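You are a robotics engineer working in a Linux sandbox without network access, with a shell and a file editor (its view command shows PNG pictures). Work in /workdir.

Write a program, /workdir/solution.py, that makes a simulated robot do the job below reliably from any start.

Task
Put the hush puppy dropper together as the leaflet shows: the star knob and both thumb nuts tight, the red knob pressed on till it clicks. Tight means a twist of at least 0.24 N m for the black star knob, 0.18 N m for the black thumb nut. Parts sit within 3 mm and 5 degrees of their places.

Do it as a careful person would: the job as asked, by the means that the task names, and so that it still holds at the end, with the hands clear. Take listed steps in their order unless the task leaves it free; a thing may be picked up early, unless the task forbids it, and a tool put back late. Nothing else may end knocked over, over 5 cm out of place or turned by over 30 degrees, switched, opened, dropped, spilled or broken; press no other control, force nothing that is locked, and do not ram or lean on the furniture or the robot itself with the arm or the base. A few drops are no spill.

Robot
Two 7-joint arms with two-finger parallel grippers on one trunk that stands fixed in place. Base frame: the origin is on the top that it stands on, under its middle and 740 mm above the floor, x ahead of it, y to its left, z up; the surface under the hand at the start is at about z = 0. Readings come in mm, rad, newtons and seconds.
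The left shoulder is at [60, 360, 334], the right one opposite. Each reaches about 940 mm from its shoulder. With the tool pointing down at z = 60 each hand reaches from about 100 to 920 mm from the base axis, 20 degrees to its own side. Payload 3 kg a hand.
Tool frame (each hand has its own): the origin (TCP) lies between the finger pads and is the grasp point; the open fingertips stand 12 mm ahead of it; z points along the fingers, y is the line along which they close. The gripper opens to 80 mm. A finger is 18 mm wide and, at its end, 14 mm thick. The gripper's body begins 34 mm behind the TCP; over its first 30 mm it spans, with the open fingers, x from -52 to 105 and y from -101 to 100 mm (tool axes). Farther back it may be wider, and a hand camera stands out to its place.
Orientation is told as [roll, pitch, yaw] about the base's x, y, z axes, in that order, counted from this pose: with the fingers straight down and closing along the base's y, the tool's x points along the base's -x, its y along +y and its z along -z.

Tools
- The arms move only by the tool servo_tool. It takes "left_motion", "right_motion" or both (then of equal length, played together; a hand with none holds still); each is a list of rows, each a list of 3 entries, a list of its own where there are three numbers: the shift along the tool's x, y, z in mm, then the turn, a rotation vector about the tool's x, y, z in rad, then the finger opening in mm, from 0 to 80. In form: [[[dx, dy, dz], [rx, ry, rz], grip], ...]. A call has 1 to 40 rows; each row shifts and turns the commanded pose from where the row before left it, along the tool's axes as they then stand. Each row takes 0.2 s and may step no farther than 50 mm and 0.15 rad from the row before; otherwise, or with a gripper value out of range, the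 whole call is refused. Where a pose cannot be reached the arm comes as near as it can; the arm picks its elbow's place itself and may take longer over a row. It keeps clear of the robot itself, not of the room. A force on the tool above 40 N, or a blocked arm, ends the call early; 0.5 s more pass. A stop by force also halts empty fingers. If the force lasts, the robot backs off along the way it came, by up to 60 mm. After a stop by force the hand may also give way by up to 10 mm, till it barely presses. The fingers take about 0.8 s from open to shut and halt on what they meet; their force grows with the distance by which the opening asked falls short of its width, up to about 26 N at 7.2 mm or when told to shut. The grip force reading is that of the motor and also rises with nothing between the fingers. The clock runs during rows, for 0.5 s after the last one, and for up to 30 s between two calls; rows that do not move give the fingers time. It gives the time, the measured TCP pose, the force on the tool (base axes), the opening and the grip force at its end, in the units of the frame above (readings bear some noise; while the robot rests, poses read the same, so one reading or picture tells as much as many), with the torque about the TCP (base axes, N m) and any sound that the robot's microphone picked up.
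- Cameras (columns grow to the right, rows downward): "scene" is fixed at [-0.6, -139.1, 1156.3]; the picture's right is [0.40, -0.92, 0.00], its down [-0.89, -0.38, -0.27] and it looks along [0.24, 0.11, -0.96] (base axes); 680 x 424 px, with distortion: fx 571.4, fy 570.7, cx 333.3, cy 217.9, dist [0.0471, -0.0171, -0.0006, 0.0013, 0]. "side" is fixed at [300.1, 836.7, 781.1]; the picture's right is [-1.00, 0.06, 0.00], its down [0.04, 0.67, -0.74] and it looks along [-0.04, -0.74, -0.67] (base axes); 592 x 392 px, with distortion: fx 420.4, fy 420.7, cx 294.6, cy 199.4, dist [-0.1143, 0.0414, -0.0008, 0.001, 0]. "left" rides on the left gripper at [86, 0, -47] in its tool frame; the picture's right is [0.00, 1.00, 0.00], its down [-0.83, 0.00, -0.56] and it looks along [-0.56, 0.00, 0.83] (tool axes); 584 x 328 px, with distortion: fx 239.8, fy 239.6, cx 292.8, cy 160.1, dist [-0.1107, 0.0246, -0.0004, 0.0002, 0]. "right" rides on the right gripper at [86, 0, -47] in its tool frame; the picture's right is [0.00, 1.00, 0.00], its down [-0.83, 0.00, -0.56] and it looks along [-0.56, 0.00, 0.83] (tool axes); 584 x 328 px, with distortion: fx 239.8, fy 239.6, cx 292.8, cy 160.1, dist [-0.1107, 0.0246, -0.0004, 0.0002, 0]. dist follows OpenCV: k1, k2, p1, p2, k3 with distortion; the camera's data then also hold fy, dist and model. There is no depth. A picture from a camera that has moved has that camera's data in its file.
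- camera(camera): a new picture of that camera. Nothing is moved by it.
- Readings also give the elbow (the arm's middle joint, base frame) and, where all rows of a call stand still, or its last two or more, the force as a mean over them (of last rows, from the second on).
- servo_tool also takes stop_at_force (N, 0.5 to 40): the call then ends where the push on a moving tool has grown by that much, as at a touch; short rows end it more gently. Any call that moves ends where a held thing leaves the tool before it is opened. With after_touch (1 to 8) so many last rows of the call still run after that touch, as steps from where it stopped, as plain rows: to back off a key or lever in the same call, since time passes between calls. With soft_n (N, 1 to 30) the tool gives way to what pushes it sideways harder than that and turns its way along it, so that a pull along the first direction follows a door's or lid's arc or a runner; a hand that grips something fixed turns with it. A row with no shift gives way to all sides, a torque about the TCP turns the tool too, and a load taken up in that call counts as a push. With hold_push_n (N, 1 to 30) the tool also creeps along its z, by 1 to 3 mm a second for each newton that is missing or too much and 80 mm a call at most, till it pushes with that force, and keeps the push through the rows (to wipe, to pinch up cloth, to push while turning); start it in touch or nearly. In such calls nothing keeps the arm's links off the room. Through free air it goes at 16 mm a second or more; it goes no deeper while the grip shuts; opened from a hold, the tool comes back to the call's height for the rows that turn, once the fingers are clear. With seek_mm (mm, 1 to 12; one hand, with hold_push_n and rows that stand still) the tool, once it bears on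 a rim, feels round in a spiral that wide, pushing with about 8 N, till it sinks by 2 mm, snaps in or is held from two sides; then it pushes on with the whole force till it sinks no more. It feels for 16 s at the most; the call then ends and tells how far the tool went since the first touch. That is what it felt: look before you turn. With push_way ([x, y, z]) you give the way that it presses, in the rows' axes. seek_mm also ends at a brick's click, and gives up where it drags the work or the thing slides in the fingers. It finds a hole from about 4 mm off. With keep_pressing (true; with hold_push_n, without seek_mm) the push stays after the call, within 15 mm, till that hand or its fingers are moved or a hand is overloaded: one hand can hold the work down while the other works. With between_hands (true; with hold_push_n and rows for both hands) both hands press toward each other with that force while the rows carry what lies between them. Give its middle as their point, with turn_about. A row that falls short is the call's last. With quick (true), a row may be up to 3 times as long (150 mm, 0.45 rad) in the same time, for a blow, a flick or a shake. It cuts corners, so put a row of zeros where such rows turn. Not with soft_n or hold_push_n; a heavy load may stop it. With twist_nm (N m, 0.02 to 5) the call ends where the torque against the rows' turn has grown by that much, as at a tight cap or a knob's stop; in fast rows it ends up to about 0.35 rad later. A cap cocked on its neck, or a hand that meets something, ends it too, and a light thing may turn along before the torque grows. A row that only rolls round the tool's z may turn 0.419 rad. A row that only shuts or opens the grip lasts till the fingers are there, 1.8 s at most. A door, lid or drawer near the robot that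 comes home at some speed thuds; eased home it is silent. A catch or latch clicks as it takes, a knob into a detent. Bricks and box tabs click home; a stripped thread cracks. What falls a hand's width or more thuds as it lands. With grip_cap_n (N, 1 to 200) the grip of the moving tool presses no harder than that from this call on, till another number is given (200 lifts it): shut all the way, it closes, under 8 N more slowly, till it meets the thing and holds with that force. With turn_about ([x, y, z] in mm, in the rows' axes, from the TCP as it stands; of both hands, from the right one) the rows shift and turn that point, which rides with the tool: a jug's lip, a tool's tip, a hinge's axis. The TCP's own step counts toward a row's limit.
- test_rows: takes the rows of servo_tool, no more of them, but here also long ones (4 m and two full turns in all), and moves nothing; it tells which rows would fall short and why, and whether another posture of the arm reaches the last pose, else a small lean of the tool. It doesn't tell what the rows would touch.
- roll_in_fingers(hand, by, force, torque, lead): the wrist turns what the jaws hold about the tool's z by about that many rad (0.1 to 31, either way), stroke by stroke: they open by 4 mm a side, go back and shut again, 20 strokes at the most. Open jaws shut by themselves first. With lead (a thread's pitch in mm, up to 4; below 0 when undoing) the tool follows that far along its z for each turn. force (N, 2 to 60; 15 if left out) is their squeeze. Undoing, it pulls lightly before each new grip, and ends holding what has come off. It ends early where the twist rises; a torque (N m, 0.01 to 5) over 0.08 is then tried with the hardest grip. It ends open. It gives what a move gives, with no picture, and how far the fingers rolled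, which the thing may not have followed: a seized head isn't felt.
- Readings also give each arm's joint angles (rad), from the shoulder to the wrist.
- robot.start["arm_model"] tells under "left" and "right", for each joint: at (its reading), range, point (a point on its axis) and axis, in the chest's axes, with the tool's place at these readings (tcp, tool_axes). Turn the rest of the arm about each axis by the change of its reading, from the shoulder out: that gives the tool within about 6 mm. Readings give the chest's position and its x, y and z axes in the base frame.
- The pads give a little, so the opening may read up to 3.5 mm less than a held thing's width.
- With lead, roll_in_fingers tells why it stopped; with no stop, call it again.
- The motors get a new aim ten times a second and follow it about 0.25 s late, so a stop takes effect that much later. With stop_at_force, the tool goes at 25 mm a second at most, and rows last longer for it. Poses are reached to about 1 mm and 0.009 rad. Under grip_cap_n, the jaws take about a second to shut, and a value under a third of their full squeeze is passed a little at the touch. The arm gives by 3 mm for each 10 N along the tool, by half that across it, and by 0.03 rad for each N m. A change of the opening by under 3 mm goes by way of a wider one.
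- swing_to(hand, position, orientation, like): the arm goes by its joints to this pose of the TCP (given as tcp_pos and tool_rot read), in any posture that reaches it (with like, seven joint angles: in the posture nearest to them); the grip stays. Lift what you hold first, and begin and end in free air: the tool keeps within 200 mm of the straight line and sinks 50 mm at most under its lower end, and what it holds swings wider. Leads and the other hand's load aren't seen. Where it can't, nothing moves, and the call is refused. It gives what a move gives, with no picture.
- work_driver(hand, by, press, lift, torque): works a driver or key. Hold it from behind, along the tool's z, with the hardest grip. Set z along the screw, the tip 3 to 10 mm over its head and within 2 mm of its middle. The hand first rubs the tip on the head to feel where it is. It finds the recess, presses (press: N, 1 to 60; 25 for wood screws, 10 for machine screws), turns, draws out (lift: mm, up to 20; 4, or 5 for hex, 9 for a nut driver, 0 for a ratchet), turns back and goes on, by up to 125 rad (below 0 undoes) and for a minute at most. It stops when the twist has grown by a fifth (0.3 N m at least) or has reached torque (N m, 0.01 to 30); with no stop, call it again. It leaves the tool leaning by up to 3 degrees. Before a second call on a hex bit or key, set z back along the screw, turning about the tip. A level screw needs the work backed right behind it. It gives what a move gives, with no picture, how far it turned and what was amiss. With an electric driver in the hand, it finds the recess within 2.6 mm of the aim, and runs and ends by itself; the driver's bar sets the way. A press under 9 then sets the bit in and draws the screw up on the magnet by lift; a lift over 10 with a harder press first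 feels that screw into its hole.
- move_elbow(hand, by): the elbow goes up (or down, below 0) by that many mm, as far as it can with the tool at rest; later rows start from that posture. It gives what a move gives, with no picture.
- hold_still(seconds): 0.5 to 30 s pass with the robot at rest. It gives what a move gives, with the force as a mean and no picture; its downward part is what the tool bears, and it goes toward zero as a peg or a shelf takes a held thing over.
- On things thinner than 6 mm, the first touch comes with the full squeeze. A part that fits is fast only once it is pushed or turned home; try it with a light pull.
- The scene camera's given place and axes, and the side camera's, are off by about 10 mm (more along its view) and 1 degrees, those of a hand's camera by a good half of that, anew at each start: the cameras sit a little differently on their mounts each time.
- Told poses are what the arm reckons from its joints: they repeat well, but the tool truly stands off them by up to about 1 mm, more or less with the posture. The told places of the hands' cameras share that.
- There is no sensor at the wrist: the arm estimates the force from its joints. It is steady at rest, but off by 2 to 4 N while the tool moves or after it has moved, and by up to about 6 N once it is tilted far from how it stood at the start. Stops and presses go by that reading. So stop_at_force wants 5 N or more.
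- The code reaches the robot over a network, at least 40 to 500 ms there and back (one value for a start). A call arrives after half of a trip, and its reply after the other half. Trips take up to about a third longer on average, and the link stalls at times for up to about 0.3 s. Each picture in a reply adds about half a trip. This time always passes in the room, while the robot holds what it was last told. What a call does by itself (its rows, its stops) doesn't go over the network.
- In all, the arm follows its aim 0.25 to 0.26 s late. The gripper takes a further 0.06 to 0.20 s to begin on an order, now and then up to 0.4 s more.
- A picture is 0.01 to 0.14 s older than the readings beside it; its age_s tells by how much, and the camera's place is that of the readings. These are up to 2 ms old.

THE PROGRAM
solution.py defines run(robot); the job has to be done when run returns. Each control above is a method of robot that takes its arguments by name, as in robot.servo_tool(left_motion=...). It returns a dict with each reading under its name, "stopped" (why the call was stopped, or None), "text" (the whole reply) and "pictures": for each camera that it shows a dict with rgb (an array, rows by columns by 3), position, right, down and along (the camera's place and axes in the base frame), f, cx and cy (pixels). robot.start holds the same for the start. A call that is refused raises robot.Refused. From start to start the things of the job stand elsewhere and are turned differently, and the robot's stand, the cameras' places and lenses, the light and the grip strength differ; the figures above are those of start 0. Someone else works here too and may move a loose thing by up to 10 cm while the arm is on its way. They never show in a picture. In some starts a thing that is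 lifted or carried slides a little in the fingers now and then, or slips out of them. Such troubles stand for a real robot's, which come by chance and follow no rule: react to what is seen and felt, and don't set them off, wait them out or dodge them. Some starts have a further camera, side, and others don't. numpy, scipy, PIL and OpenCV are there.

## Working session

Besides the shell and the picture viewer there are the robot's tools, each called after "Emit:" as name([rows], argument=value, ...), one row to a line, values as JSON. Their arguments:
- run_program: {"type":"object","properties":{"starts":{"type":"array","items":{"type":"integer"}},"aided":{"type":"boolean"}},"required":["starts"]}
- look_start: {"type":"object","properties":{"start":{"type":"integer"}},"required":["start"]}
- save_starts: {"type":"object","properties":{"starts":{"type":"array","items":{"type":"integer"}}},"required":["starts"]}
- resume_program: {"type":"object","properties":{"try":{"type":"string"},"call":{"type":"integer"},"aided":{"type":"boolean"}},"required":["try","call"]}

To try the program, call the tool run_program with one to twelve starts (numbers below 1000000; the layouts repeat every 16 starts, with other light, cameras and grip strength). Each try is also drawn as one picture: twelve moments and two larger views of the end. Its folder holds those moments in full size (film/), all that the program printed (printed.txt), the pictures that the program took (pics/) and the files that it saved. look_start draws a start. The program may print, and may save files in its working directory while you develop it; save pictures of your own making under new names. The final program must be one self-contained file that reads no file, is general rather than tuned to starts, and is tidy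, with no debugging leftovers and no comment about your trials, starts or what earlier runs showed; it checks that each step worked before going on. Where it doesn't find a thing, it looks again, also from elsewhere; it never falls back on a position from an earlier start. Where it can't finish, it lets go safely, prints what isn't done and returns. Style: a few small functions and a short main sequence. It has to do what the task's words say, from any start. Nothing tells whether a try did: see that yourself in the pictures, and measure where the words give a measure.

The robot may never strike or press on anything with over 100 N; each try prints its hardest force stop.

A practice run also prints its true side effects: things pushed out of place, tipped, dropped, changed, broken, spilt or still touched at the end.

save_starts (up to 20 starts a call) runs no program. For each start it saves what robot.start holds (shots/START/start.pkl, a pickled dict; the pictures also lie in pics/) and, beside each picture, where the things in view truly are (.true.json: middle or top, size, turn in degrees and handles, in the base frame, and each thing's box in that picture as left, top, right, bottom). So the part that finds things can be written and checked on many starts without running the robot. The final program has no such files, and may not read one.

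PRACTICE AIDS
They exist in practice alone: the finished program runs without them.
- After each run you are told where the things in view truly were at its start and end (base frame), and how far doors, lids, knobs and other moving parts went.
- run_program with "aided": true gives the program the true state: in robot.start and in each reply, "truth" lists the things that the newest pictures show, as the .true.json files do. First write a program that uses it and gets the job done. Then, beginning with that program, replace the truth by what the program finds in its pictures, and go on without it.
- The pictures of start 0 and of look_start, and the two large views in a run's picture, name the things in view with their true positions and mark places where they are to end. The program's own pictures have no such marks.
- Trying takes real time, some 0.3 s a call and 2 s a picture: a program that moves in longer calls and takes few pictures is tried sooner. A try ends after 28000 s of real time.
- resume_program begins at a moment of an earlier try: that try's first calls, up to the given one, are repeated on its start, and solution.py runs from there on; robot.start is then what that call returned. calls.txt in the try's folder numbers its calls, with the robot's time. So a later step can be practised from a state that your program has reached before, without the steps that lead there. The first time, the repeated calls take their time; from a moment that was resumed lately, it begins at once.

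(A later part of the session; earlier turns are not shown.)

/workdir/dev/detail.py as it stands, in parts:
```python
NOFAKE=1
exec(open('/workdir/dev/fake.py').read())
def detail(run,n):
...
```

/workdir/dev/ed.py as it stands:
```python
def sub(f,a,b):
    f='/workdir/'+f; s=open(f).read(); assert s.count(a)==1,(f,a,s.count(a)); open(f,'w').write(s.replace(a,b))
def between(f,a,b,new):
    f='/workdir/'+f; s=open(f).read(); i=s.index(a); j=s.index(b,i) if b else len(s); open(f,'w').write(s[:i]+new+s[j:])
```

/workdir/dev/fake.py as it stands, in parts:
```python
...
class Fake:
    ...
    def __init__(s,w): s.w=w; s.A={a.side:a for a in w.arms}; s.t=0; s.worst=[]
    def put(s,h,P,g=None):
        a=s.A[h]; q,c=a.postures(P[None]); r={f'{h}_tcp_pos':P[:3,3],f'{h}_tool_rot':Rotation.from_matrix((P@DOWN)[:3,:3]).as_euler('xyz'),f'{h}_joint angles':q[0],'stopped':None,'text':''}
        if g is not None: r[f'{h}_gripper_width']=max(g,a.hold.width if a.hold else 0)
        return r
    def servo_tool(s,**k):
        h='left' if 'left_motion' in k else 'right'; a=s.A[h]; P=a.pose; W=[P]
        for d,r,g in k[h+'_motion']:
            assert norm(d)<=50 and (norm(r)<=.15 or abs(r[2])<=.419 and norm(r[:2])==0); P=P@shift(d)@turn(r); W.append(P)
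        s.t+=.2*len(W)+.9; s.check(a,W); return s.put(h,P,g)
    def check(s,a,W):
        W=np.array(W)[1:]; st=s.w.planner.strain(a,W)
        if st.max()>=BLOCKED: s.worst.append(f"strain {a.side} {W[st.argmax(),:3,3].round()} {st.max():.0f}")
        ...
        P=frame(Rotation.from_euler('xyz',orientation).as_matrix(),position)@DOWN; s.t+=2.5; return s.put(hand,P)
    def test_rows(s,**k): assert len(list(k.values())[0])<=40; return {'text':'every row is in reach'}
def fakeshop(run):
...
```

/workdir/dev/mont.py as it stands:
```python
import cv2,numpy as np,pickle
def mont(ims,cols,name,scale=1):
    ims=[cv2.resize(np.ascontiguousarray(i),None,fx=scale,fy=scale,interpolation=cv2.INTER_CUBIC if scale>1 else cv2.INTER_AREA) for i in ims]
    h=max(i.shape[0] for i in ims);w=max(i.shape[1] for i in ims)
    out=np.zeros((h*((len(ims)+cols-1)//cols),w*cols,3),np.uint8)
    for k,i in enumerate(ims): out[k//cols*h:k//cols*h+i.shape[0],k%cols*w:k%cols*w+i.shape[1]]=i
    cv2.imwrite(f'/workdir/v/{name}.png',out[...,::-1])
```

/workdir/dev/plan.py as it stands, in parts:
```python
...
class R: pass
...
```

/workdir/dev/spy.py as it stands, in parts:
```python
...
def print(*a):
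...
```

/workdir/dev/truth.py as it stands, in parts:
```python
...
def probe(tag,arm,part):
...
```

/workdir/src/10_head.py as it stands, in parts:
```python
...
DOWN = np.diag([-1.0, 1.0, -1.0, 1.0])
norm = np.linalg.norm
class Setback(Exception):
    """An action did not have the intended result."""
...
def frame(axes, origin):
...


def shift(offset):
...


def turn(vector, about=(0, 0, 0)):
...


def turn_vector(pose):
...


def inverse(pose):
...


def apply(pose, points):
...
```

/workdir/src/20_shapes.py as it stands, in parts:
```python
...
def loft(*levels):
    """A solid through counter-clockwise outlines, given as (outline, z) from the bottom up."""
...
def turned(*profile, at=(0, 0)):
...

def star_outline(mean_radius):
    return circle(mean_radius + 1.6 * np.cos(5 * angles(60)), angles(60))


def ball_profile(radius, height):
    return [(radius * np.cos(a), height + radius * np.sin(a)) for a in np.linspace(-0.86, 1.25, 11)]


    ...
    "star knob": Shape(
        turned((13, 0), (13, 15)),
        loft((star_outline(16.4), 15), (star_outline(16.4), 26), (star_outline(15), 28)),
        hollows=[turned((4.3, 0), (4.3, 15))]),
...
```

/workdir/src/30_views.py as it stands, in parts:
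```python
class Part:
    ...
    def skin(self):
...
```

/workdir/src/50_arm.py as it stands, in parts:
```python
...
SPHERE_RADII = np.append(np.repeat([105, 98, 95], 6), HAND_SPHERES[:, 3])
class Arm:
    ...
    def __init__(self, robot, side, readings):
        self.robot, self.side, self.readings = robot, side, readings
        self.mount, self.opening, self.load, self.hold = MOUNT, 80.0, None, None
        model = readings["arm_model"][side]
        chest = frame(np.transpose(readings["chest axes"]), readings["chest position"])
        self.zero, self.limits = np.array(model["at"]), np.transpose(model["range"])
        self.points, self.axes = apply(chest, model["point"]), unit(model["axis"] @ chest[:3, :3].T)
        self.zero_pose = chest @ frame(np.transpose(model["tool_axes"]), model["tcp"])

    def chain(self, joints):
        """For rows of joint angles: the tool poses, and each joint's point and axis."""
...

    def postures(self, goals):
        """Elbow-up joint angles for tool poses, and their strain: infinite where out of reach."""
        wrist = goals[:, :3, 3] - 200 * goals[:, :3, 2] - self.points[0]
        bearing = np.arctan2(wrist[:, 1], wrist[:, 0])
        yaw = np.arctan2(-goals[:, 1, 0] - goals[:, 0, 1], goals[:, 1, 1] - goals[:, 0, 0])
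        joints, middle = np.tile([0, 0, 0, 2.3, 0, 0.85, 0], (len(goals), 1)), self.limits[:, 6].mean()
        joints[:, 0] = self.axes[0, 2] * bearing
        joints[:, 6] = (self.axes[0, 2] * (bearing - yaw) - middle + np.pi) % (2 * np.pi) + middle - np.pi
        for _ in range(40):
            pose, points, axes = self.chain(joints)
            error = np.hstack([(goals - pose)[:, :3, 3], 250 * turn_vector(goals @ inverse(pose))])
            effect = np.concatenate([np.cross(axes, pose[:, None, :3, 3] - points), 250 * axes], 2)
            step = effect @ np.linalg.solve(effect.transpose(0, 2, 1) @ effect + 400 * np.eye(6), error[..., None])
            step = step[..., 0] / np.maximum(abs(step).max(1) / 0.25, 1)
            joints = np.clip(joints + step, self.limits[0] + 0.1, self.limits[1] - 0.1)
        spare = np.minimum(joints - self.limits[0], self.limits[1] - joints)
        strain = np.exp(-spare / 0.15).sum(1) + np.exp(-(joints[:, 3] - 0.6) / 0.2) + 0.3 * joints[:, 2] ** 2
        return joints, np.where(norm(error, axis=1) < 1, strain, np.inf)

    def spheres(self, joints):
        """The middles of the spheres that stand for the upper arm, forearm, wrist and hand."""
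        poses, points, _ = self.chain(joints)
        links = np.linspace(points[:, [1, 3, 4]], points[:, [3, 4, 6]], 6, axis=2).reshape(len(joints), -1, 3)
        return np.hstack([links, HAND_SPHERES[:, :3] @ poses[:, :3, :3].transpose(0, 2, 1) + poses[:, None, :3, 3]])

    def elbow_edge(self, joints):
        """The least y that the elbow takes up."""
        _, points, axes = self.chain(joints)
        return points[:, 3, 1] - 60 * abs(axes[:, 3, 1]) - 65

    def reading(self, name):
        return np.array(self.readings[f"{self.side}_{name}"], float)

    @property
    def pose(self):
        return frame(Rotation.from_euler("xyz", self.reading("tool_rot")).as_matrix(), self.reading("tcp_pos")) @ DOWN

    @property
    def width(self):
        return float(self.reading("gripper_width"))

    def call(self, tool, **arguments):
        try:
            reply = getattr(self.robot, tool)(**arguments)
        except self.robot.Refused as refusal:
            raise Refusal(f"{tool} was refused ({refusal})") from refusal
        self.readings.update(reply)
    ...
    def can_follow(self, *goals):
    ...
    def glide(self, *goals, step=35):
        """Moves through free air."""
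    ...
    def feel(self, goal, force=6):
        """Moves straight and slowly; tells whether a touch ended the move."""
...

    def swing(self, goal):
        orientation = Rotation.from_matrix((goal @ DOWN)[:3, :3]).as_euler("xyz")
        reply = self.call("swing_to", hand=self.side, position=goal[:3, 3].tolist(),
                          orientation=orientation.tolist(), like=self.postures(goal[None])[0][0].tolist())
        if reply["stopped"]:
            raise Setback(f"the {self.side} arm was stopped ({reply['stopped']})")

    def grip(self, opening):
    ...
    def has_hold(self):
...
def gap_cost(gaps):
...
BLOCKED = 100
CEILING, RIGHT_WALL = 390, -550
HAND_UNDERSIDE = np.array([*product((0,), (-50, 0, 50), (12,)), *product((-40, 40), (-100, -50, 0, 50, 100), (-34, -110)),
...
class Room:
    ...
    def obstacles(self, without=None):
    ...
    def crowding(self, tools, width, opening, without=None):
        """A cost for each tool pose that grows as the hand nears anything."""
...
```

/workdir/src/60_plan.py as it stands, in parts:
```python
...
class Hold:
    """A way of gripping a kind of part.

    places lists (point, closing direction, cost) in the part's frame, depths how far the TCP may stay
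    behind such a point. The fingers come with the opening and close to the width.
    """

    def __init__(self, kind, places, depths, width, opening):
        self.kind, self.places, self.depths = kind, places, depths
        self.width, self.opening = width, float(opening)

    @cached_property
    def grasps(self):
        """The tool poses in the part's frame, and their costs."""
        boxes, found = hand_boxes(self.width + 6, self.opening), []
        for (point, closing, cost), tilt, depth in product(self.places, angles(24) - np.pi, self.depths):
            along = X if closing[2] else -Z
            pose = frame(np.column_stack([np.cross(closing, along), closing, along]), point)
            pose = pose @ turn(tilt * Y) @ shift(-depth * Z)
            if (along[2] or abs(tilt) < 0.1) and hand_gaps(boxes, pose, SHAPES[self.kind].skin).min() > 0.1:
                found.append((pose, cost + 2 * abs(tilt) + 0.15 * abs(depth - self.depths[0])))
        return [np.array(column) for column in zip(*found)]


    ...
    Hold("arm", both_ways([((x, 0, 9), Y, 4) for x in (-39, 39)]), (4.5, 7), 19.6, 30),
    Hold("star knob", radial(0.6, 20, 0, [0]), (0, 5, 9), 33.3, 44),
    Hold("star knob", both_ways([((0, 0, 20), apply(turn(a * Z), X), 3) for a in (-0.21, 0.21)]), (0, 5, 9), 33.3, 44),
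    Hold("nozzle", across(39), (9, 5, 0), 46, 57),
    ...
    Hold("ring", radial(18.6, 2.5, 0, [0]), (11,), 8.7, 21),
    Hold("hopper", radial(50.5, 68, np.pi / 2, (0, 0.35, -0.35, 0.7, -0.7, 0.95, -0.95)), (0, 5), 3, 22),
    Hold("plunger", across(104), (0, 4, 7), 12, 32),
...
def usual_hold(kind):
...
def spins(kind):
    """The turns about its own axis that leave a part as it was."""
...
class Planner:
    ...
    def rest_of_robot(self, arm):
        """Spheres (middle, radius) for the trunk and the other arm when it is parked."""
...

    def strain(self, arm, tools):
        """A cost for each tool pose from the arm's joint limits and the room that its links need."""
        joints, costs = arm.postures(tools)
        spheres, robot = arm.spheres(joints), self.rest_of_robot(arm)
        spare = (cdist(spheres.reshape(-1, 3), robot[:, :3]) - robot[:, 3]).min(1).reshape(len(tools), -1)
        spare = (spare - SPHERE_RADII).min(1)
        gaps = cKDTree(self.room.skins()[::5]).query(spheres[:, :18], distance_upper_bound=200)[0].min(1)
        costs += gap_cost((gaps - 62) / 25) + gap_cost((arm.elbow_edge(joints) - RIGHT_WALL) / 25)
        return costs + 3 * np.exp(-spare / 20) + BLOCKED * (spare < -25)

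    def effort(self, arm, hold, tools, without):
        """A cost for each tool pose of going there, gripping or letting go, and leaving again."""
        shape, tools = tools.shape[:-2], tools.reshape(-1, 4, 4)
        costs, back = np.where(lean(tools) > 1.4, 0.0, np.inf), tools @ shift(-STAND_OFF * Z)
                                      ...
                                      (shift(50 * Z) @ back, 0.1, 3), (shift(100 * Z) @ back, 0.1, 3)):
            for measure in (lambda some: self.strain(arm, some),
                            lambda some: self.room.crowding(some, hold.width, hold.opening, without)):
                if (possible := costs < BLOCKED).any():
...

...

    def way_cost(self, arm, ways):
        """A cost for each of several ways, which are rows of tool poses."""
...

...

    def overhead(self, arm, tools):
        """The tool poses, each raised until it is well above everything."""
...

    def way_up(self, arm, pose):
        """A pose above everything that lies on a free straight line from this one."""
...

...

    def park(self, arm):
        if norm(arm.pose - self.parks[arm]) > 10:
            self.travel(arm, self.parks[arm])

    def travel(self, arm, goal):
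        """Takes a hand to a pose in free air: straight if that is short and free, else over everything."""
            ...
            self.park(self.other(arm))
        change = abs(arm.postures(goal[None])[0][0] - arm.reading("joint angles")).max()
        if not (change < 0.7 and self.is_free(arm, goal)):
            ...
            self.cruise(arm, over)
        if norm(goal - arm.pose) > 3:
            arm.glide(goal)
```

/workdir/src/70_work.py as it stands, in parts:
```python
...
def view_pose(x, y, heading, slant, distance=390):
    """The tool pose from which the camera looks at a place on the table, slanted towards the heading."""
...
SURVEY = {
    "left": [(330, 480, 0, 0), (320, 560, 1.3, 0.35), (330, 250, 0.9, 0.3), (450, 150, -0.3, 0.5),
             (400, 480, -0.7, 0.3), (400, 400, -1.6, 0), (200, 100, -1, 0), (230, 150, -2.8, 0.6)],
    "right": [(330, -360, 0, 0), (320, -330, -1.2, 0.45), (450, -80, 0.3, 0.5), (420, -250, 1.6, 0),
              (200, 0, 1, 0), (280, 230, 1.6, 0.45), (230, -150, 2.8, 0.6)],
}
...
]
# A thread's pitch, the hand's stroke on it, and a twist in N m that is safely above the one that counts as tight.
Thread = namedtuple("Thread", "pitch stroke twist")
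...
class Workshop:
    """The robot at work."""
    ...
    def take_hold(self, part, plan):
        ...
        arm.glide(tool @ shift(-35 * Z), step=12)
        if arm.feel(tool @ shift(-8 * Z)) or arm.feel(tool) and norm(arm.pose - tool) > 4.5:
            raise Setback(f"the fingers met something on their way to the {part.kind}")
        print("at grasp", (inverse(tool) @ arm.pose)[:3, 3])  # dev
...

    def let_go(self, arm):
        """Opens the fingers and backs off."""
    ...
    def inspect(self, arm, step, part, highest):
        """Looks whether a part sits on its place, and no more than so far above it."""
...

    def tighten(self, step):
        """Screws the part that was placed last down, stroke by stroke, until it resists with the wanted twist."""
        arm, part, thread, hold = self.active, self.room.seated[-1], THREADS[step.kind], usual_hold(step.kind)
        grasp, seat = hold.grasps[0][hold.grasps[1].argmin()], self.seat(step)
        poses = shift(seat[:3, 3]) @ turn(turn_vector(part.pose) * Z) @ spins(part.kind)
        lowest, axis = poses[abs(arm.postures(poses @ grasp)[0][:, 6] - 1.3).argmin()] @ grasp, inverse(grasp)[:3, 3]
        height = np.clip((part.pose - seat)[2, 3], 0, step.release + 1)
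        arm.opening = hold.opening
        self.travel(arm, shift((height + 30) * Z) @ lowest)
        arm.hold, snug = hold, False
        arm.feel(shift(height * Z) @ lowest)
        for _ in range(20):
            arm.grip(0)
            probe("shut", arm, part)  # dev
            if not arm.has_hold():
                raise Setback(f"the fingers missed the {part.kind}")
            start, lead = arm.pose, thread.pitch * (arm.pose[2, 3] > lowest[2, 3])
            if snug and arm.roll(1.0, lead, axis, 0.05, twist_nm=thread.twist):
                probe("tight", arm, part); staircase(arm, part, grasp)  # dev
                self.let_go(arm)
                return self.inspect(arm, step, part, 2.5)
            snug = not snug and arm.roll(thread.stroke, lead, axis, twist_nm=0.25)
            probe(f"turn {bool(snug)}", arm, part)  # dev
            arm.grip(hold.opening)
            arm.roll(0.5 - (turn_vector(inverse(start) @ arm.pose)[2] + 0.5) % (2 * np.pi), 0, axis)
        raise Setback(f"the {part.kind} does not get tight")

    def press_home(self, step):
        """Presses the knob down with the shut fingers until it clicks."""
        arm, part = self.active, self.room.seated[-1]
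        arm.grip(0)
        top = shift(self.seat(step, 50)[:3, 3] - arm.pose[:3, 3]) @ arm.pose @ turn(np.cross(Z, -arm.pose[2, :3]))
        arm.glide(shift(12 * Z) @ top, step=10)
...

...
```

```bash
cd /workdir && cat dev/lib.py | head -40 && cat > dev/t30.py <<'E'
import pickle,sys,numpy as np
def calls(run):
    f=open(f'/workdir/runs/{run}/calls.pkl','rb')
    while True:
        try: yield pickle.load(f)
        except Exception: return
for run in sys.argv[1:]:
    prev={}; out=[]
    for i,(n,k,r) in enumerate(calls(run)):
        if 'twist_nm' in k:
            h='left' if 'left_motion' in k else 'right'
            dq=r[h+'_joint angles'][6]-prev[h+'_joint angles'][6]
            out.append(f"{h[0]}{'S' if r[h+'_gripper_width']>30 else 'n'}{k['twist_nm']}:{abs(dq):.2f}({prev[h+'_wrist_torque'][2]:.2f})@{i}" if r['stopped'] else '.')
            g=r[h+'_grasp_force']
        if 'left_tcp_pos' in r: prev=r
    if out: print(run,'grip',g,' '.join(out).replace('. ','.'))
E
python3 dev/t30.py 020_start{1,2,4,5,8,9,11,13,14,15}
```

```text
import glob,pickle,sys,json,time,os
sys.path.insert(0,'/workdir/dev')
for _f in sorted(glob.glob('/workdir/src/*.py')): exec(compile(open(_f).read(),_f,'exec'))
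from mont import mont
np.set_printoptions(precision=2,suppress=True,linewidth=200)
exec(open('/workdir/dev/truth.py').read())
def toolpose(st,h): return frame(Rotation.from_euler('xyz',st[h+'_tool_rot']).as_matrix(),st[h+'_tcp_pos'])@DOWN
def campose(p): return frame(Rotation.from_matrix(np.column_stack([p['right'],p['down'],p['along']])).as_matrix(),p['position'])
def calls(run):
    f=open(f'/workdir/runs/{run}/calls.pkl','rb'); out=[]
    while True:
        try: out.append(pickle.load(f))
        except Exception: return out
def rawviews(run,cam=False,most=999):
    C=calls(run); fs=[f for f in sorted(glob.glob(f'/workdir/runs/{run}/pics/*.png'),key=lambda f:int(f.split('/')[-1].split('_')[0])) if '/000_' not in f]
    fs=fs[-sum(n=='camera' for n,k,r in C):]
    V=[]
    for i,(n,k,r) in enumerate(C):
        if isinstance(r,dict) and 'left_tcp_pos' in r: st=r
        if n=='camera' and len(V)<most:
            h=k['camera']; p=dict(r['pictures'][h]); f=fs.pop(0); assert h in f; p['rgb']=cv2.imread(f)[...,::-1].copy()
            v=View(p,campose(p)@inverse(MOUNT) if cam else toolpose(st,h),st[h+'_gripper_width'],MOUNT); v.side=h; v.call=i; V.append(v)
    return V
def loadviews(run,cam=False,n=14):
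    V=rawviews(run,cam); fn=f'/workdir/runs/{run}/mount{int(cam)}.pkl'
    if os.path.exists(fn): M=pickle.load(open(fn,'rb'))
    else:
        M={h:calibrate([v for v in V[:15] if v.side==h][:n]) for h in {v.side for v in V}}
        pickle.dump(M,open(fn,'wb'))
    out=[]
    for v in V:
        w=View(v.picture,v.tool,v.opening,M[v.side]); w.side=v.side; w.call=v.call; out.append(w)
    return out
def overlay(v,parts,others=(),size=300,margin=1.15,crop=None):
    px=v.project(np.concatenate([p.skin for p in (crop or parts)])); c=(px.min(0)+px.max(0))/2; r=min(max(np.ptp(px,axis=0).max()/2*margin,12),300); s=size/2/r
    M=np.array([[s,0,size/2-s*c[0]],[0,s,size/2-s*c[1]]])
    im=cv2.warpAffine((255*(v.rgb/255.)**.75).astype(np.uint8),M,(size,size),flags=cv2.INTER_CUBIC)
    for p in parts:
        for q in v.outline(p,[*parts,*others])[1]: cv2.circle(im,tuple(np.round((q*s+M[:,2])*8).astype(int).tolist()),6,(0,255,0),-1,cv2.LINE_AA,3)
    return im
020_start1 grip 35.9 ...............................rS0.25:0.47(-0.07)@422 rS0.45:0.01(0.24)@426 rS0.25:0.22(-0.02)@448 rS0.45:0.02(-0.25)@452 rS0.25:0.02(-0.39)@470 rS0.45:0.04(0.29)@474 rS0.25:0.07(-0.42)@492 rS0.45:0.06(-0.36)@496 rS0.25:0.02(0.00)@518 rS0.45:0.02(0.12)@522 rS0.25:0.02(0.12)@544 rS0.45:0.04(0.23)@548 rS0.25:0.02(0.15)@570 rS0.45:0.02(0.04)@574
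020_start2 grip 22.9 ..........lS0.25:0.55(-0.19)@349 lS0.45:0.07(-0.30)@353 lS0.6:0.59(-0.15)@357 ..............................rn0.25:0.72(0.17)@983 rn0.35:0.08(0.20)@987 ...
020_start4 grip 40.8 lS0.25:3.64(-0.06)@331 .........lS0.25:2.75(-0.09)@371 lS0.45:0.24(-0.10)@375 lS0.25:0.02(0.05)@393 lS0.45:0.28(0.10)@397 lS0.25:0.05(-0.07)@415 lS0.45:0.20(-0.04)@419 lS0.25:0.02(0.11)@437 lS0.45:0.14(0.03)@441 lS0.25:0.01(0.13)@459 lS0.45:0.19(-0.13)@463 lS0.25:0.04(-0.05)@481 lS0.45:0.25(0.06)@485 lS0.25:0.03(-0.15)@503 lS0.45:0.18(-0.17)@507 lS0.25:0.01(0.04)@525 lS0.45:0.06(0.03)@529
020_start5 grip 20.8 .......................rS0.25:1.39(-0.05)@424 rS0.45:0.17(-0.08)@428 rS0.25:0.03(0.13)@450 rS0.45:0.25(0.02)@454 ........ln0.25:1.70(0.02)@958 ln0.35:0.04(0.02)@962 .......
020_start9 grip 45.2 ..................................rS0.25:0.65(0.05)@440 rS0.45:0.14(-0.11)@444 ...........................rn0.25:0.98(0.00)@1244 rn0.35:0.29(-0.04)@1248
020_start11 grip 25.4 ................................rS0.25:0.65(0.00)@419 rS0.45:0.12(0.00)@423 rS0.25:0.05(0.11)@445 rS0.45:0.56(0.16)@449
020_start13 grip 33.3 ..........lS0.25:0.33(-0.04)@525 lS0.45:0.09(-0.02)@529 lS0.6:0.09(0.18)@533 lS1.0:0.24(-0.02)@537 .lS0.25:0.04(0.04)@563 lS0.45:0.03(0.03)@567 lS0.6:0.07(-0.09)@571 lS1.0:0.79(0.10)@575 .......
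020_start14 grip 25.0 ...........................................rS0.25:0.82(-0.08)@490 rS0.45:0.16(-0.20)@494 rS0.25:0.04(-0.45)@516 rS0.45:0.22(-0.14)@520 rS0.25:0.08(-0.27)@538 rS0.45:0.13(-0.39)@542 rS0.25:0.03(0.12)@560 rS0.45:0.13(-0.12)@564 rS0.25:0.09(-0.38)@582 rS0.45:0.14(0.11)@586 rS0.25:0.02(0.06)@604 rS0.45:0.12(-0.05)@608
020_start15 grip 19.6 ........................rS0.25:1.23(-0.04)@388 rS0.45:0.28(-0.25)@392 rS0.25:0.01(0.02)@414 rS0.45:0.03(0.01)@418 ....................rn0.25:0.72(0.15)@1041 ......rn0.25:0.83(-0.10)@1075 rn0.35:0.16(0.01)@1079 ........ln0.25:2.57(0.06)@1202 ln0.35:0.32(0.08)@1206
```

```bash
cd /workdir && cp -r src /tmp/src_020 && mkdir -p dev/old && cp -r src dev/old/src_020 && cat > /tmp/e1.py <<'E'
exec(open('/workdir/dev/ed.py').read())
# --- shapes
between('src/20_shapes.py','def star_outline','def ball_profile','''def star_outline(mean_radius, lobe):
    return circle(mean_radius + lobe * np.cos(5 * angles(60)), angles(60))


''')
sub('src/20_shapes.py','''        turned((13, 0), (13, 15)),
        loft((star_outline(16.4), 15), (star_outline(16.4), 26), (star_outline(15), 28)),''','''        turned((13.5, 0), (13.5, 15.5)),
        loft((star_outline(17.8, 2.05), 15.5), (star_outline(17.8, 2.05), 24.5), (star_outline(14.95, 1.45), 28)),''')
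sub('src/60_plan.py','[0]), (0, 5, 9), 33.3, 44)','[0]), (0, 5, 9), 35.5, 47)')
sub('src/60_plan.py','0.21)]), (0, 5, 9), 33.3, 44)','0.21)]), (0, 5, 9), 35.5, 47)')
# --- arm
between('src/50_arm.py','    def postures','    def spheres','''    def solve(self, goals, joints, rounds):
        """The joint angles nearest to the given ones for tool poses, and whether these are reached."""
        for _ in range(rounds):
            pose, points, axes = self.chain(joints)
            error = np.hstack([(goals - pose)[:, :3, 3], 250 * turn_vector(goals @ inverse(pose))])
            effect = np.concatenate([np.cross(axes, pose[:, None, :3, 3] - points), 250 * axes], 2)
            step = effect @ np.linalg.solve(effect.transpose(0, 2, 1) @ effect + 400 * np.eye(6), error[..., None])
            step = step[..., 0] / np.maximum(abs(step).max(1) / 0.25, 1)
            joints = np.clip(joints + step, self.limits[0] + 0.1, self.limits[1] - 0.1)
        return joints, norm(error, axis=1) < 1

    def postures(self, goals):
        """Elbow-up joint angles for tool poses, and whether these are reached."""
        wrist = goals[:, :3, 3] - 200 * goals[:, :3, 2] - self.points[0]
        bearing = np.arctan2(wrist[:, 1], wrist[:, 0])
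        yaw = np.arctan2(-goals[:, 1, 0] - goals[:, 0, 1], goals[:, 1, 1] - goals[:, 0, 0])
        joints, middle = np.tile([0, 0, 0, 2.3, 0, 0.85, 0], (len(goals), 1)), self.limits[:, 6].mean()
        joints[:, 0] = self.sense * bearing
        joints[:, 6] = (self.sense * (bearing - yaw) - middle + np.pi) % (2 * np.pi) + middle - np.pi
        return self.solve(goals, joints, 40)

    def track(self, ways, joints):
        """The joint angles with which the arm follows rows of tool poses, starting from the given ones."""
        course = [np.broadcast_to(joints, (len(ways), 7))]
        for goals in ways.swapaxes(0, 1):
            course.append(self.solve(goals, course[-1], 6)[0])
        return np.stack(course[1:], 1)

    def spare_angles(self, joints):
        return np.minimum(joints - self.limits[0], self.limits[1] - joints)

''')
sub('src/50_arm.py','''model["tcp"])
''','''model["tcp"])
        self.sense = np.sign(self.axes[0, 2])
''')
sub('src/50_arm.py','''    @property
    def width(self):''','''    @property
    def joints(self):
        return self.reading("joint angles")

    @property
    def width(self):''')
sub('src/50_arm.py','CEILING, RIGHT_WALL = 390, -550','CEILING, RIGHT_WALL = 390, -540')
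# --- planner
between('src/60_plan.py','    def strain','    def effort','''    def strain(self, arm, joints):
        """A cost for each posture from the arm's joint limits and the room that its links need."""
        costs = np.exp(-arm.spare_angles(joints) / 0.15).sum(1) + np.exp(3 - 5 * joints[:, 3]) + 0.3 * joints[:, 2] ** 2
        spheres, robot = arm.spheres(joints), self.rest_of_robot(arm)
        spare = (cdist(spheres.reshape(-1, 3), robot[:, :3]) - robot[:, 3]).min(1).reshape(len(joints), -1)
        spare = (spare - SPHERE_RADII).min(1)
        gaps = cKDTree(self.room.skins()[::5]).query(spheres[:, :18], distance_upper_bound=200)[0].min(1)
        costs += gap_cost((gaps - 62) / 25) + gap_cost((arm.elbow_edge(joints) - RIGHT_WALL) / 25)
        return costs + 3 * np.exp(-spare / 20) + BLOCKED * (spare < -25)

    def reaching(self, arm, tools):
        joints, reached = arm.postures(tools)
        return np.where(reached, self.strain(arm, joints), np.inf)

''')
sub('src/60_plan.py','lambda some: self.strain(arm, some)','lambda some: self.reaching(arm, some)')
between('src/60_plan.py','    def way_cost','    def overhead','''    def way_cost(self, arm, courses):
        """A cost for each of several ways, which are given as rows of postures."""
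        joints = courses[:, 1:].reshape(-1, 7)
        tools = arm.chain(joints)[0]
        costs = self.strain(arm, joints) + self.room.crowding(tools, 0, max(arm.width, arm.opening) + 10)
        costs += BLOCKED * (arm.spare_angles(joints).min(1) < 0.101)
        if arm.load:
            skins = np.array([apply(tool, arm.load.skin[:300]) for tool in tools])
            costs += gap_cost(cKDTree(self.room.obstacles()).query(skins, distance_upper_bound=30)[0].min(1) / 8 - 0.4)
        costs = costs.reshape(len(courses), -1)
        return costs.mean(1) + 5 * (costs.max(1) > BLOCKED)

    def is_free(self, arm, goal):
        way = between(arm.pose, goal, np.linspace(0, 1, 9))
        return self.way_cost(arm, arm.track(way[None], arm.joints))[0] < 4 and arm.can_follow(goal)

''')
between('src/60_plan.py','    def way_up','    def park','''    def way_up(self, arm, pose, joints):
        """A pose above everything that lies on a free straight line from this one."""
        options = []
        for reach, rightings in ((0, [0]), (90, [0, 0.5]), (160, [0.5, 1])):
            ends = [shift((*offset, reach)) @ pose @ turn(righting * np.cross(Z, -pose[2, :3]))
                    for offset in circle(reach, angles(8 if reach else 1)) for righting in rightings]
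            tops = self.overhead(arm, np.array(ends))
            ways = np.array([between(pose, top, np.linspace(0, 1, 9)) for top in tops])
            costs = self.way_cost(arm, arm.track(ways, joints)) + reach / 300
            options += zip(np.where(arm.postures(tops)[1], costs, np.inf), tops)
            cost, top = min(options, key=lambda option: option[0])
            if cost < 1.8:
                break
        return top

    def crossings(self, arm, goal, posture):
        """Ways over everything to a pose. Each has three stretches; in the second only the wrist rolls."""
        first, fractions, ways = arm.postures(arm.pose[None])[0][0], np.linspace(0, 1, 13), []
        first[6] += 2 * np.pi * round((arm.joints - first)[6] / 2 / np.pi)
        low = min(arm.pose[2, 3], goal[2, 3])
        for (ahead, height), share in product(((0, low), (0, 300), (420, low)), (0.75, 0.5, 1, 0.25, 0)):
            joints = np.tile(first + share * (posture - first), (len(fractions), 1))
            joints[:, 6] = np.linspace(first[6], posture[6], len(fractions))
            roll = arm.chain(joints)[0]
            roll[:, 0, 3], roll[:, 2, 3] = max(roll[0, 0, 3], ahead), height
            way = np.vstack([between(arm.pose, roll[0], fractions), roll, between(roll[-1], goal, fractions)])
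            slopes = cdist(way[:, :2, 3], way[:, :2, 3])
            way[1:-1, 2, 3] = (self.overhead(arm, way)[:, 2, 3] - slopes).max(1)[1:-1]
            ways.append(way)
        return np.split(np.array(ways), 3, axis=1)

    def cruise(self, arm, goal, posture):
        """Crosses to above a goal in rows, as long swings stray from their line; only the wrist's roll is swung."""
        descent = between(self.way_up(arm, goal, posture), goal, np.linspace(0, 1, 5))
        there, roll, onward = self.crossings(arm, descent[0], arm.track(descent[None, ::-1], posture)[0, -1])
        before = arm.track(there, arm.joints)
        after = arm.track(np.hstack([onward, [descent] * len(onward)])[:, ::-1], posture)[:, :4:-1]
        costs = self.way_cost(arm, np.hstack([before, np.linspace(before[:, -1], after[:, 0], 13, axis=1), after]))
        costs += np.linspace(0, 0.6, len(costs))
        for way in np.argsort(costs):
            if costs[way] < costs.min() + 2 and arm.can_follow(*there[way], *roll[way], *onward[way]):
                print("cruise", arm.side, way, "%.1f" % costs[way], np.array([there[way, 0], roll[way, 0], goal])[:, :3, 3].round().tolist(), (after[way, 0] - before[way, -1]).round(1))  # dev
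                arm.glide(*there[way, 1:], step=45)
                try:
                    arm.swing(roll[way, -1], after[way, 0])
                except Refusal:
                    arm.glide(*roll[way])
                return arm.glide(*onward[way, 1:], step=45)
        raise Setback(f"the {arm.side} arm finds no way")

''')
between('src/60_plan.py','        change = abs(arm.postures(goal','        if norm(goal - arm.pose) > 3','''        posture = arm.postures(goal[None])[0][0]
        if not (abs(posture - arm.joints).max() < 0.7 and self.is_free(arm, goal)):
            arm.glide(self.way_up(arm, arm.pose, arm.joints))
            self.cruise(arm, goal, posture)
''')
sub('src/50_arm.py','def swing(self, goal):','def swing(self, goal, joints):')
sub('src/50_arm.py','like=self.postures(goal[None])[0][0].tolist())','like=joints.tolist())')
E
python3 /tmp/e1.py && cat dev/plan.py | head -50
```

```text
# offline planning test on a run's survey
exec(open('/workdir/dev/lib.py').read())
class R: pass
import builtins
def shop(run):
    global print
    r=R(); r.start=calls(run)[0][2]; w=Workshop(r); fn=f'/workdir/runs/{run}/room.pkl'
    if not os.path.exists(fn):
        print=lambda *a:None
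        V=loadviews(run,n=8)[:15]; w.find_missing(V)
        for p in truthparts(shottruth(int(run.split('start')[1]))):
            if p.kind=='hopper' and not any(q.kind=='hopper' and norm(q.centre-p.centre)<40 for q in w.room.loose):
                builtins.print('hopper missed'); w.room.loose=[q for q in w.room.loose if q.kind!='hopper']+[Part('hopper',p.pose@turn(-X*np.radians(p.tilt),51.5*Z))]
        w.add_pegs(); w.room.chart(V); print=builtins.print
        pickle.dump({k:[(p.kind,p.pose) for p in v] if isinstance(v,list) else v for k,v in vars(w.room).items()},open(fn,'wb'))
    for k,v in pickle.load(open(fn,'rb')).items(): setattr(w.room,k,[Part(*p) for p in v] if isinstance(v,list) else v)
    return w
if __name__=='__main__' and 'NOMAIN' not in globals():
  for run in sys.argv[1:]:
    w=shop(run); T=time.time()
    print=lambda *a: float(a[3].split()[1])>5 and builtins.print(run[9:],*a[1:],part.centre.round(),round(np.degrees(lean(part.pose))))
    for step in STEPS:
        part=next((p for p in w.room.loose if p.kind==step.kind),None)
        if part:
            try: w.planner.choose(part,w.seat(step,step.release),[])
            except Setback as e: pass
            w.room.loose.remove(part)
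        else: builtins.print(run,'no',step.kind)
        w.room.seated.append(Part(step.kind,w.seat(step)))
```

```bash
cd /workdir && cat > /tmp/e2.py <<'E'
exec(open('/workdir/dev/ed.py').read())
sub('src/60_plan.py','''        """A pose above everything that lies on a free straight line from this one."""''','''        """A pose above everything that lies on a free straight line from this one, and the posture there."""''')
sub('src/60_plan.py','''            ways = np.array([between(pose, top, np.linspace(0, 1, 9)) for top in tops])
            costs = self.way_cost(arm, arm.track(ways, joints)) + reach / 300
            options += zip(np.where(arm.postures(tops)[1], costs, np.inf), tops)
            cost, top = min(options, key=lambda option: option[0])
            if cost < 1.8:
                break
        return top
''','''            courses = arm.track(np.array([between(pose, top, np.linspace(0, 1, 9)) for top in tops]), joints)
            costs = np.where(arm.postures(tops)[1], self.way_cost(arm, courses) + reach / 300, np.inf)
            options += zip(costs, tops, courses[:, -1])
            cost, top, posture = min(options, key=lambda option: option[0])
            if cost < 1.8:
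                break
        return top, posture
''')
between('src/60_plan.py','    def cruise','    def park','''    def cruise(self, arm, goal, posture):
        """Crosses in rows, as long swings stray from their line; a swing rolls the wrist on the spot."""
        there, roll, onward = self.crossings(arm, goal, posture)
        before, after = arm.track(there, arm.joints), arm.track(onward[:, ::-1], posture)[:, ::-1]
        costs = self.way_cost(arm, np.hstack([before, np.linspace(before[:, -1], after[:, 0], 13, axis=1), after]))
        costs += np.linspace(0, 0.6, len(costs))
        choices = np.argsort(costs)[:(costs < costs.min() + 2).sum()]
        way = next((way for way in choices if arm.can_follow(*there[way], *roll[way], *onward[way])), None)
        if way is None and costs.min() > 5:
            raise Setback(f"the {arm.side} arm finds no way")
        way = choices[0] if way is None else way
        print("cruise", arm.side, way, "%.1f" % costs[way], np.array([there[way, 0], roll[way, 0], goal])[:, :3, 3].round().tolist(), (after[way, 0] - before[way, -1]).round(1))  # dev
        arm.glide(*there[way, 1:], step=45)
        try:
            arm.swing(roll[way, -1], after[way, 0])
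        except Refusal:
            arm.glide(*roll[way])
        arm.glide(*onward[way, 1:], step=45)

''')
sub('src/60_plan.py','''            arm.glide(self.way_up(arm, arm.pose, arm.joints))
            self.cruise(arm, goal, posture)''','''            arm.glide(self.way_up(arm, arm.pose, arm.joints)[0])
            self.cruise(arm, *self.way_up(arm, goal, posture))''')
sub('src/70_work.py','(320, -330, -1.2, 0.45)','(350, -330, -1.1, 0.4)')
sub('src/70_work.py','(230, -150, 2.8, 0.6)]','(260, -160, 2.8, 0.6)]')
# fake robot tracks postures
sub('dev/fake.py',"def put(s,h,P,g=None):\n        a=s.A[h]; q,c=a.postures(P[None]);","def put(s,h,P,g=None,q=None):\n        a=s.A[h]; q=a.postures(P[None])[0] if q is None else [q];")
sub('dev/fake.py',"s.check(a,W); return s.put(h,P,g)","Q=a.track(np.array(W)[None],a.joints)[0]; s.check(a,W,Q); return s.put(h,P,g,Q[-1])")
between('dev/fake.py',"    def check","    def test_rows",'''    def check(s,a,W,Q):
        W=np.array(W)[1:]; Q=Q[1:]; st=s.w.planner.strain(a,Q); e=a.elbow_edge(Q).min(); sp=a.spare_angles(Q).min(0); err=norm((a.chain(Q)[0]-W)[:,:3,3],axis=1).max()
        if st.max()>=BLOCKED or sp.min()<.101 or err>3: s.worst.append(f"strain {a.side} {W[st.argmax(),:3,3].round()} {st.max():.0f} edge {e:.0f} q{sp.argmin()+1} {sp.min():.2f} err {err:.0f}")
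    def swing_to(s,hand,position,orientation,like):
        P=frame(Rotation.from_euler('xyz',orientation).as_matrix(),position)@DOWN; s.t+=2.5; a=s.A[hand]; Q=np.linspace(a.joints,like,15); W=a.chain(Q)[0]; s.check(a,W,Q)
        if (d:=np.ptp(W[:,:3,3],axis=0)).max()>60: s.worst.append(f"swing strays {d.round()}")
        return s.put(hand,P,None,np.array(like))
''')
E
python3 /tmp/e2.py && cat > dev/t31.py <<'E'
NOFAKE=1
exec(open('/workdir/dev/fake.py').read())
for run in sys.argv[1:]:
    r=R(); r.start=calls(run)[0][2]; w=Workshop(r); f=Fake(w); print=show
    for a in w.arms: a.robot=f
    for a in w.arms:
        for v in SURVEY[a.side]:
            T=time.time(); w.travel(a,view_pose(*v)); builtins.print(a.side,v,a.pose[:3,3].round(),a.elbow_edge(a.joints[None]).round(),f.worst,'%.1f'%(time.time()-T)); f.worst=[]
E
export OMP_NUM_THREADS=1 OPENBLAS_NUM_THREADS=1; python3 dev/t31.py 020_start2
```

```text
left (330, 480, 0, 0) [376. 480. 303.] [258.] [] 0.4
left (320, 560, 1.3, 0.35) [304. 501. 300.] [165.] [] 0.3
left (330, 250, 0.9, 0.3) [302. 214. 303.] [306.] [] 0.3
left (450, 150, -0.3, 0.5) [350. 181. 288.] [291.] [] 0.3
left (400, 480, -0.7, 0.3) [365. 509. 303.] [209.] [] 0.3
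left (400, 400, -1.6, 0) [399. 354. 303.] [209.] [] 0.0
left (200, 100, -1, 0) [225.  61. 303.] [250.] [] 0.3
left (230, 150, -2.8, 0.6) [355. 195. 276.] [295.] [] 0.3
right (330, -360, 0, 0) [ 376. -360.  303.] [-479.] [] 0.3
right (350, -330, -1.1, 0.4) [ 316. -263.  297.] [-533.] [] 0.3
right (450, -80, 0.3, 0.5) [ 350. -111.  288.] [-501.] [] 0.3
right (420, -250, 1.6, 0) [ 419. -204.  303.] [-469.] [] 0.2
right (200, 0, 1, 0) [225.  39. 303.] [-359.] [] 0.3
right (280, 230, 1.6, 0.45) [283. 140. 292.] [-341.] [] 0.0
right (260, -160, 2.8, 0.6) [ 385. -205.  276.] [-515.] [] 0.3
```

```bash
cd /workdir && cat > /tmp/e3.py <<'E'
exec(open('/workdir/dev/ed.py').read())
W='src/70_work.py'
sub(W,'(350, -330, -1.1, 0.4)','(370, -335, -1, 0.38)')
between(W,"# A thread's pitch","TRIES =",'''# A thread's pitch, the hand's height over the seat and its stroke, and a twist in N m safely above the one asked for.
Thread = namedtuple("Thread", "pitch height stroke twist")
THREADS = {"star knob": Thread(1.5, 24, 1.2 * np.pi, 0.45), "thumb nut": Thread(1.0, 18, 4 / 3 * np.pi, 0.35)}
''')
between(W,'    def tighten','    def press_home','''    def tighten(self, step):
        """Screws the part that was placed last down, stroke by stroke, until it resists with the wanted twist."""
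        part, thread, hold, seat = self.room.seated[-1], THREADS[step.kind], usual_hold(step.kind), self.seat(step)
        grasps = hold.grasps[0][hold.grasps[1] < 0.01]
        grasps[:, 2, 3] = thread.height
        tools = shift(seat[:3, 3]) @ turn(turn_vector(part.pose) * Z) @ spins(part.kind) @ grasps[:, None]
        arm, start = self.planner.wound_back(tools.reshape(-1, 4, 4))
        axis, period, snug = apply(inverse(start), seat[:3, 3]), 2 * np.pi / len(spins(part.kind)), False
        arm.opening = hold.opening
        self.travel(arm, shift(40 * Z) @ start)
        arm.hold = hold
        if arm.feel(start) and norm(arm.pose - start) > 3:
            raise Setback(f"the fingers met something on their way to the {part.kind}")
        for _ in range(24):
            arm.grip(0)
            probe("shut", arm, part)  # dev
            if not arm.has_hold():
                raise Setback(f"the fingers missed the {part.kind}")
            if snug and arm.roll(1.0, thread.pitch, axis, 0.05, twist_nm=thread.twist):
                probe("tight", arm, part)  # dev
                self.let_go(arm)
                return self.inspect(arm, step, part, 3)
            snug = not snug and arm.roll(thread.stroke, thread.pitch, axis, twist_nm=0.25)
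            probe(f"turn {bool(snug)}", arm, part)  # dev
            arm.grip(hold.opening)
            angle = (turn_vector(inverse(start) @ arm.pose)[2] + 1) % (2 * np.pi) - 1
            back = period * round(angle / period)
            arm.roll(-back, thread.pitch, axis)
            arm.glide(start @ turn((angle - back) * Z, axis))
        raise Setback(f"the {part.kind} does not get tight")

''')
sub('src/60_plan.py','    def way_cost','''    def wound_back(self, tools):
        """The arm and the one of these tool poses with which the wrist has most room to screw clockwise."""
        options = []
        for arm in self.arms:
            room = arm.sense * (arm.limits[:, 6].mean() - arm.postures(tools)[0][:, 6])
            costs = self.reaching(arm, tools) + 3 * abs(room - 2.1) + 3 * self.is_parked(arm)
            options.append((costs.min(), arm, tools[costs.argmin()]))
        return min(options, key=lambda option: option[0])[1:]

    def way_cost''')
sub('src/60_plan.py','''    def park(self, arm):
        if norm(arm.pose - self.parks[arm]) > 10:
''','''    def is_parked(self, arm):
        return norm(arm.pose - self.parks[arm]) < 10

    def park(self, arm):
        if not self.is_parked(arm):
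''')
sub(W,'''        if arm.feel(tool @ shift(-8 * Z)) or arm.feel(tool) and norm(arm.pose - tool) > 4.5:
''','''        touched = arm.feel(tool @ shift(-8 * Z)) or arm.feel(tool)
        if touched and norm(arm.pose - tool) > hold.shortfall:
''')
sub('src/60_plan.py','''behind such a point. The fingers come with the opening and close to the width.''','''behind such a point. The fingers come with the opening and close to the width; they still get a
    grip if a touch stops them early by no more than the shortfall.''')
sub('src/60_plan.py','width, opening):\n        self.kind','width, opening, shortfall=4.5):\n        self.kind')
sub('src/60_plan.py','self.width, self.opening = width, float(opening)','self.width, self.opening, self.shortfall = width, float(opening), shortfall')
sub('src/60_plan.py','(0, 5), 3, 22),','(0, 5), 3, 22, 12),')
E
python3 /tmp/e3.py; export OMP_NUM_THREADS=1 OPENBLAS_NUM_THREADS=1; dev/L 020_start9 5 6 170 | cut -c1-170 | head -40;  dev/L 020_start9 10 11 170 | head -12
```

```text
[707 1052] ===== 5 hopper
[707 1052] choose hopper left total 14.4 direct fitter right 0.0 tilt 15 world 51 [32. 39. 73.]
[709 1071] cruise right 0 0.1 [[372.0, 212.0, 219.0], [428.0, -285.0, 257.0], [340.0, -385.0, 390.0]]
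[714 1081] cruise left 0 0.0 [[291.0, 661.0, 390.0], [267.0, 751.0, 297.0], [250.0, 771.0, 223.0]]
[729 1099] seen hopper 0.48 [-0.01 0.29 0.23] at [287.8 573.6 20.8] lean 61.6 | err [0.2 0.6 -0.7] tilt 62
[729 1099] choose hopper left total 14.2 direct fitter right 0.0 tilt 15 world 50 [32. 39. 73.]
[741 1109] seen hopper 0.49 [-0.2 0.02 -0.39] at [287.5 573.6 20.4] lean 61.5 | err [0. 0.7 -1.1] tilt 62
[745 1116] Setback with the hopper: the fingers met something on their way to the hopper
[747 1119] choose hopper left total 14.5 direct fitter right 0.0 tilt 30 world 46 [-41. 29. 68.]
[749 1122] cruise left 5 0.3 [[249.0, 774.0, 228.0], [204.0, 693.0, 300.0], [191.0, 663.0, 232.0]]
[764 1142] seen hopper 0.46 [0.21 -0.14 0.52] at [287.4 573.3 21.1] lean 61.8 | err [0.3 0.5 -0.6] tilt 62
[764 1142] choose hopper left total 14.2 direct fitter right 0.0 tilt 30 world 45 [-41. 29. 68.]
[777 1154] seen hopper 0.44 [0.07 0.18 0.15] at [287.5 573.5 21.2] lean 61.8 | err [0.3 0.7 -0.4] tilt 62
[780 1159] Setback with the hopper: the fingers met something on their way to the hopper
[782 1162] choose hopper left total 15.4 direct fitter right 0.0 tilt 15 world 50 [32. 39. 73.]
[784 1165] cruise left 2 0.3 [[271.0, 678.0, 217.0], [250.0, 770.0, 224.0], [250.0, 770.0, 224.0]]
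[799 1185] seen hopper 0.37 [0.05 -0.79 -0.06] at [287.7 572.6 21.4] lean 62.0 | err [0.4 -0.1 -0.5] tilt 62
[803 1191] Setback with the hopper: the fingers met something on their way to the hopper
[805 1194] choose hopper left total 16.8 direct fitter right 0.0 tilt 0 world 62 [0. 50. 73.]
[807 1198] cruise left 2 0.3 [[251.0, 684.0, 210.0], [266.0, 773.0, 226.0], [266.0, 773.0, 227.0]]
[811 1212] MOVED yellow t-shirt [311. 811. 41.] -> [310. 801. 37.] tilt None hand 160
[817 1216] MOVED yellow t-shirt [310. 801. 37.] -> [312. 806. 38.] tilt None hand 136
[820 1219] MOVED yellow t-shirt [312. 806. 38.] -> [309. 801. 37.] tilt None hand 159
[822 1220] seen hopper 0.43 [-0.51 0.7 -0.53] at [287.3 573.5 20.5] lean 61.6 | err [-0.1 0.6 -1.] tilt 62
[822 1220] choose hopper left total 16.7 direct fitter right 0.0 tilt 0 world 62 [0. 50. 73.]
[834 1230] seen hopper 0.43 [-0.18 -0.39 -0.04] at [286.9 573. 20.6] lean 61.8 | err [-0.3 0.2 -1.1] tilt 62
[838 1237] MOVED yellow t-shirt [309. 801. 37.] -> [309. 796. 36.] tilt None hand 195
[839 1238] gripped 3.7 45.0 [-3.3 0.6 -1.3]
[842 1241] load loose [-0.86 0.06 0.42] [0.07 -0.37 -0.14] 0.32 -> 0.41 at [285.4 572.2 69.8] lean 61.6 | err [-0.5 1.4 -0.8] tilt 62
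[843 1244] MOVED yellow t-shirt [309. 796. 36.] -> [308. 805. 36.] tilt None hand 321
[844 1244] cruise left 0 0.1 [[158.0, 730.0, 309.0], [438.0, 366.0, 248.0], [403.0, 207.0, 248.0]]
[858 1264] load loose [-0.16 -0.05 0.7] [-0.59 1.65 -0.26] 0.34 -> 0.37 at [352.7 209.6 169.6] lean 2.0 | err [-0.2 0.1 0.1] tilt 1
[858 1264] adjust stand 6 [0.65 0.17 1.04] 0.65 at [351.6 207.5 -0.8] lean 0.0 | err [-0.4 -0.3 -1.3] tilt 0
[858 1264] adjust arm 1 [-0.14 0.23 -0.] 0.55 at [352.8 208.9 88.5] lean 0.0 | err [1.2 0.6 0.5] tilt 0
[861 1270] felt [0.15 0.25 -0.09] [-1.3 -0.2 -1.7]
[861 1270] felt [0.15 0.25 -0.09] [-1.3 -0.2 -1.7]
[874 1280] adjust stand 6 [0.08 -0.09 -0.6] 0.63 at [351.7 207.4 -1.4] lean 0.0 | err [-0.3 -0.4 -1.9] tilt 0
[874 1280] adjust arm 1 [-0.07 0.06 -0.] 0.59 at [352.8 208.8 87.9] lean 0.0 | err [1.3 0.5 -0.1] tilt 0
[874 1280] seated hopper [-0.36 -1.22 -0.69] 0.58 at [352.4 207.6 116.2] lean 0.0 | err [0.4 -0.4 -0.3] tilt 0
[874 1280] ===== 6 plunger
[1261 1829] ===== 10 thumb nut
[1261 1829] choose thumb nut right total 8.8 direct fitter right 0.1 tilt 15 world 15 [0. 2. 16.]
[1263 1836] cruise right 3 0.2 [[351.0, 138.0, 303.0], [345.0, 207.0, 283.0], [273.0, 366.0, 232.0]]
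[1271 1853] seen thumb nut 0.59 [-1.38 0.26 -0.75] at [185.1 303. -1.2] lean 0.0 | err [-1.9 -0. -1.2] tilt 0
[1271 1853] choose thumb nut right total 9.3 direct fitter right 0.1 tilt 15 world 15 [0. 2. 16.]
[1273 1859] cruise right 0 0.6 [[273.0, 366.0, 233.0], [272.0, 366.0, 233.0], [271.0, 366.0, 232.0]]
[1281 1874] seen thumb nut 0.59 [-0.63 0.11 -0.46] at [184.4 303.1 -1.6] lean 0.0 | err [-2.6 0.1 -1.6] tilt 0
[1282 1874] Setback with the thumb nut: the thumb nut is out of reach
[1282 1874] choose thumb nut right total 9.4 direct fitter right 0.1 tilt 15 world 15 [0. 2. 18.]
[1284 1880] cruise right 2 0.3 [[273.0, 366.0, 232.0], [200.0, 126.0, 253.0], [200.0, 126.0, 253.0]]
[1295 1898] seen thumb nut 0.66 [1.79 0.23 0.93] at [186.2 303.3 -0.7] lean 0.0 | err [-0.8 0.3 -0.7] tilt 0
[1295 1898] choose thumb nut right total 8.9 direct fitter right 0.1 tilt 15 world 15 [0. 2. 16.]
```

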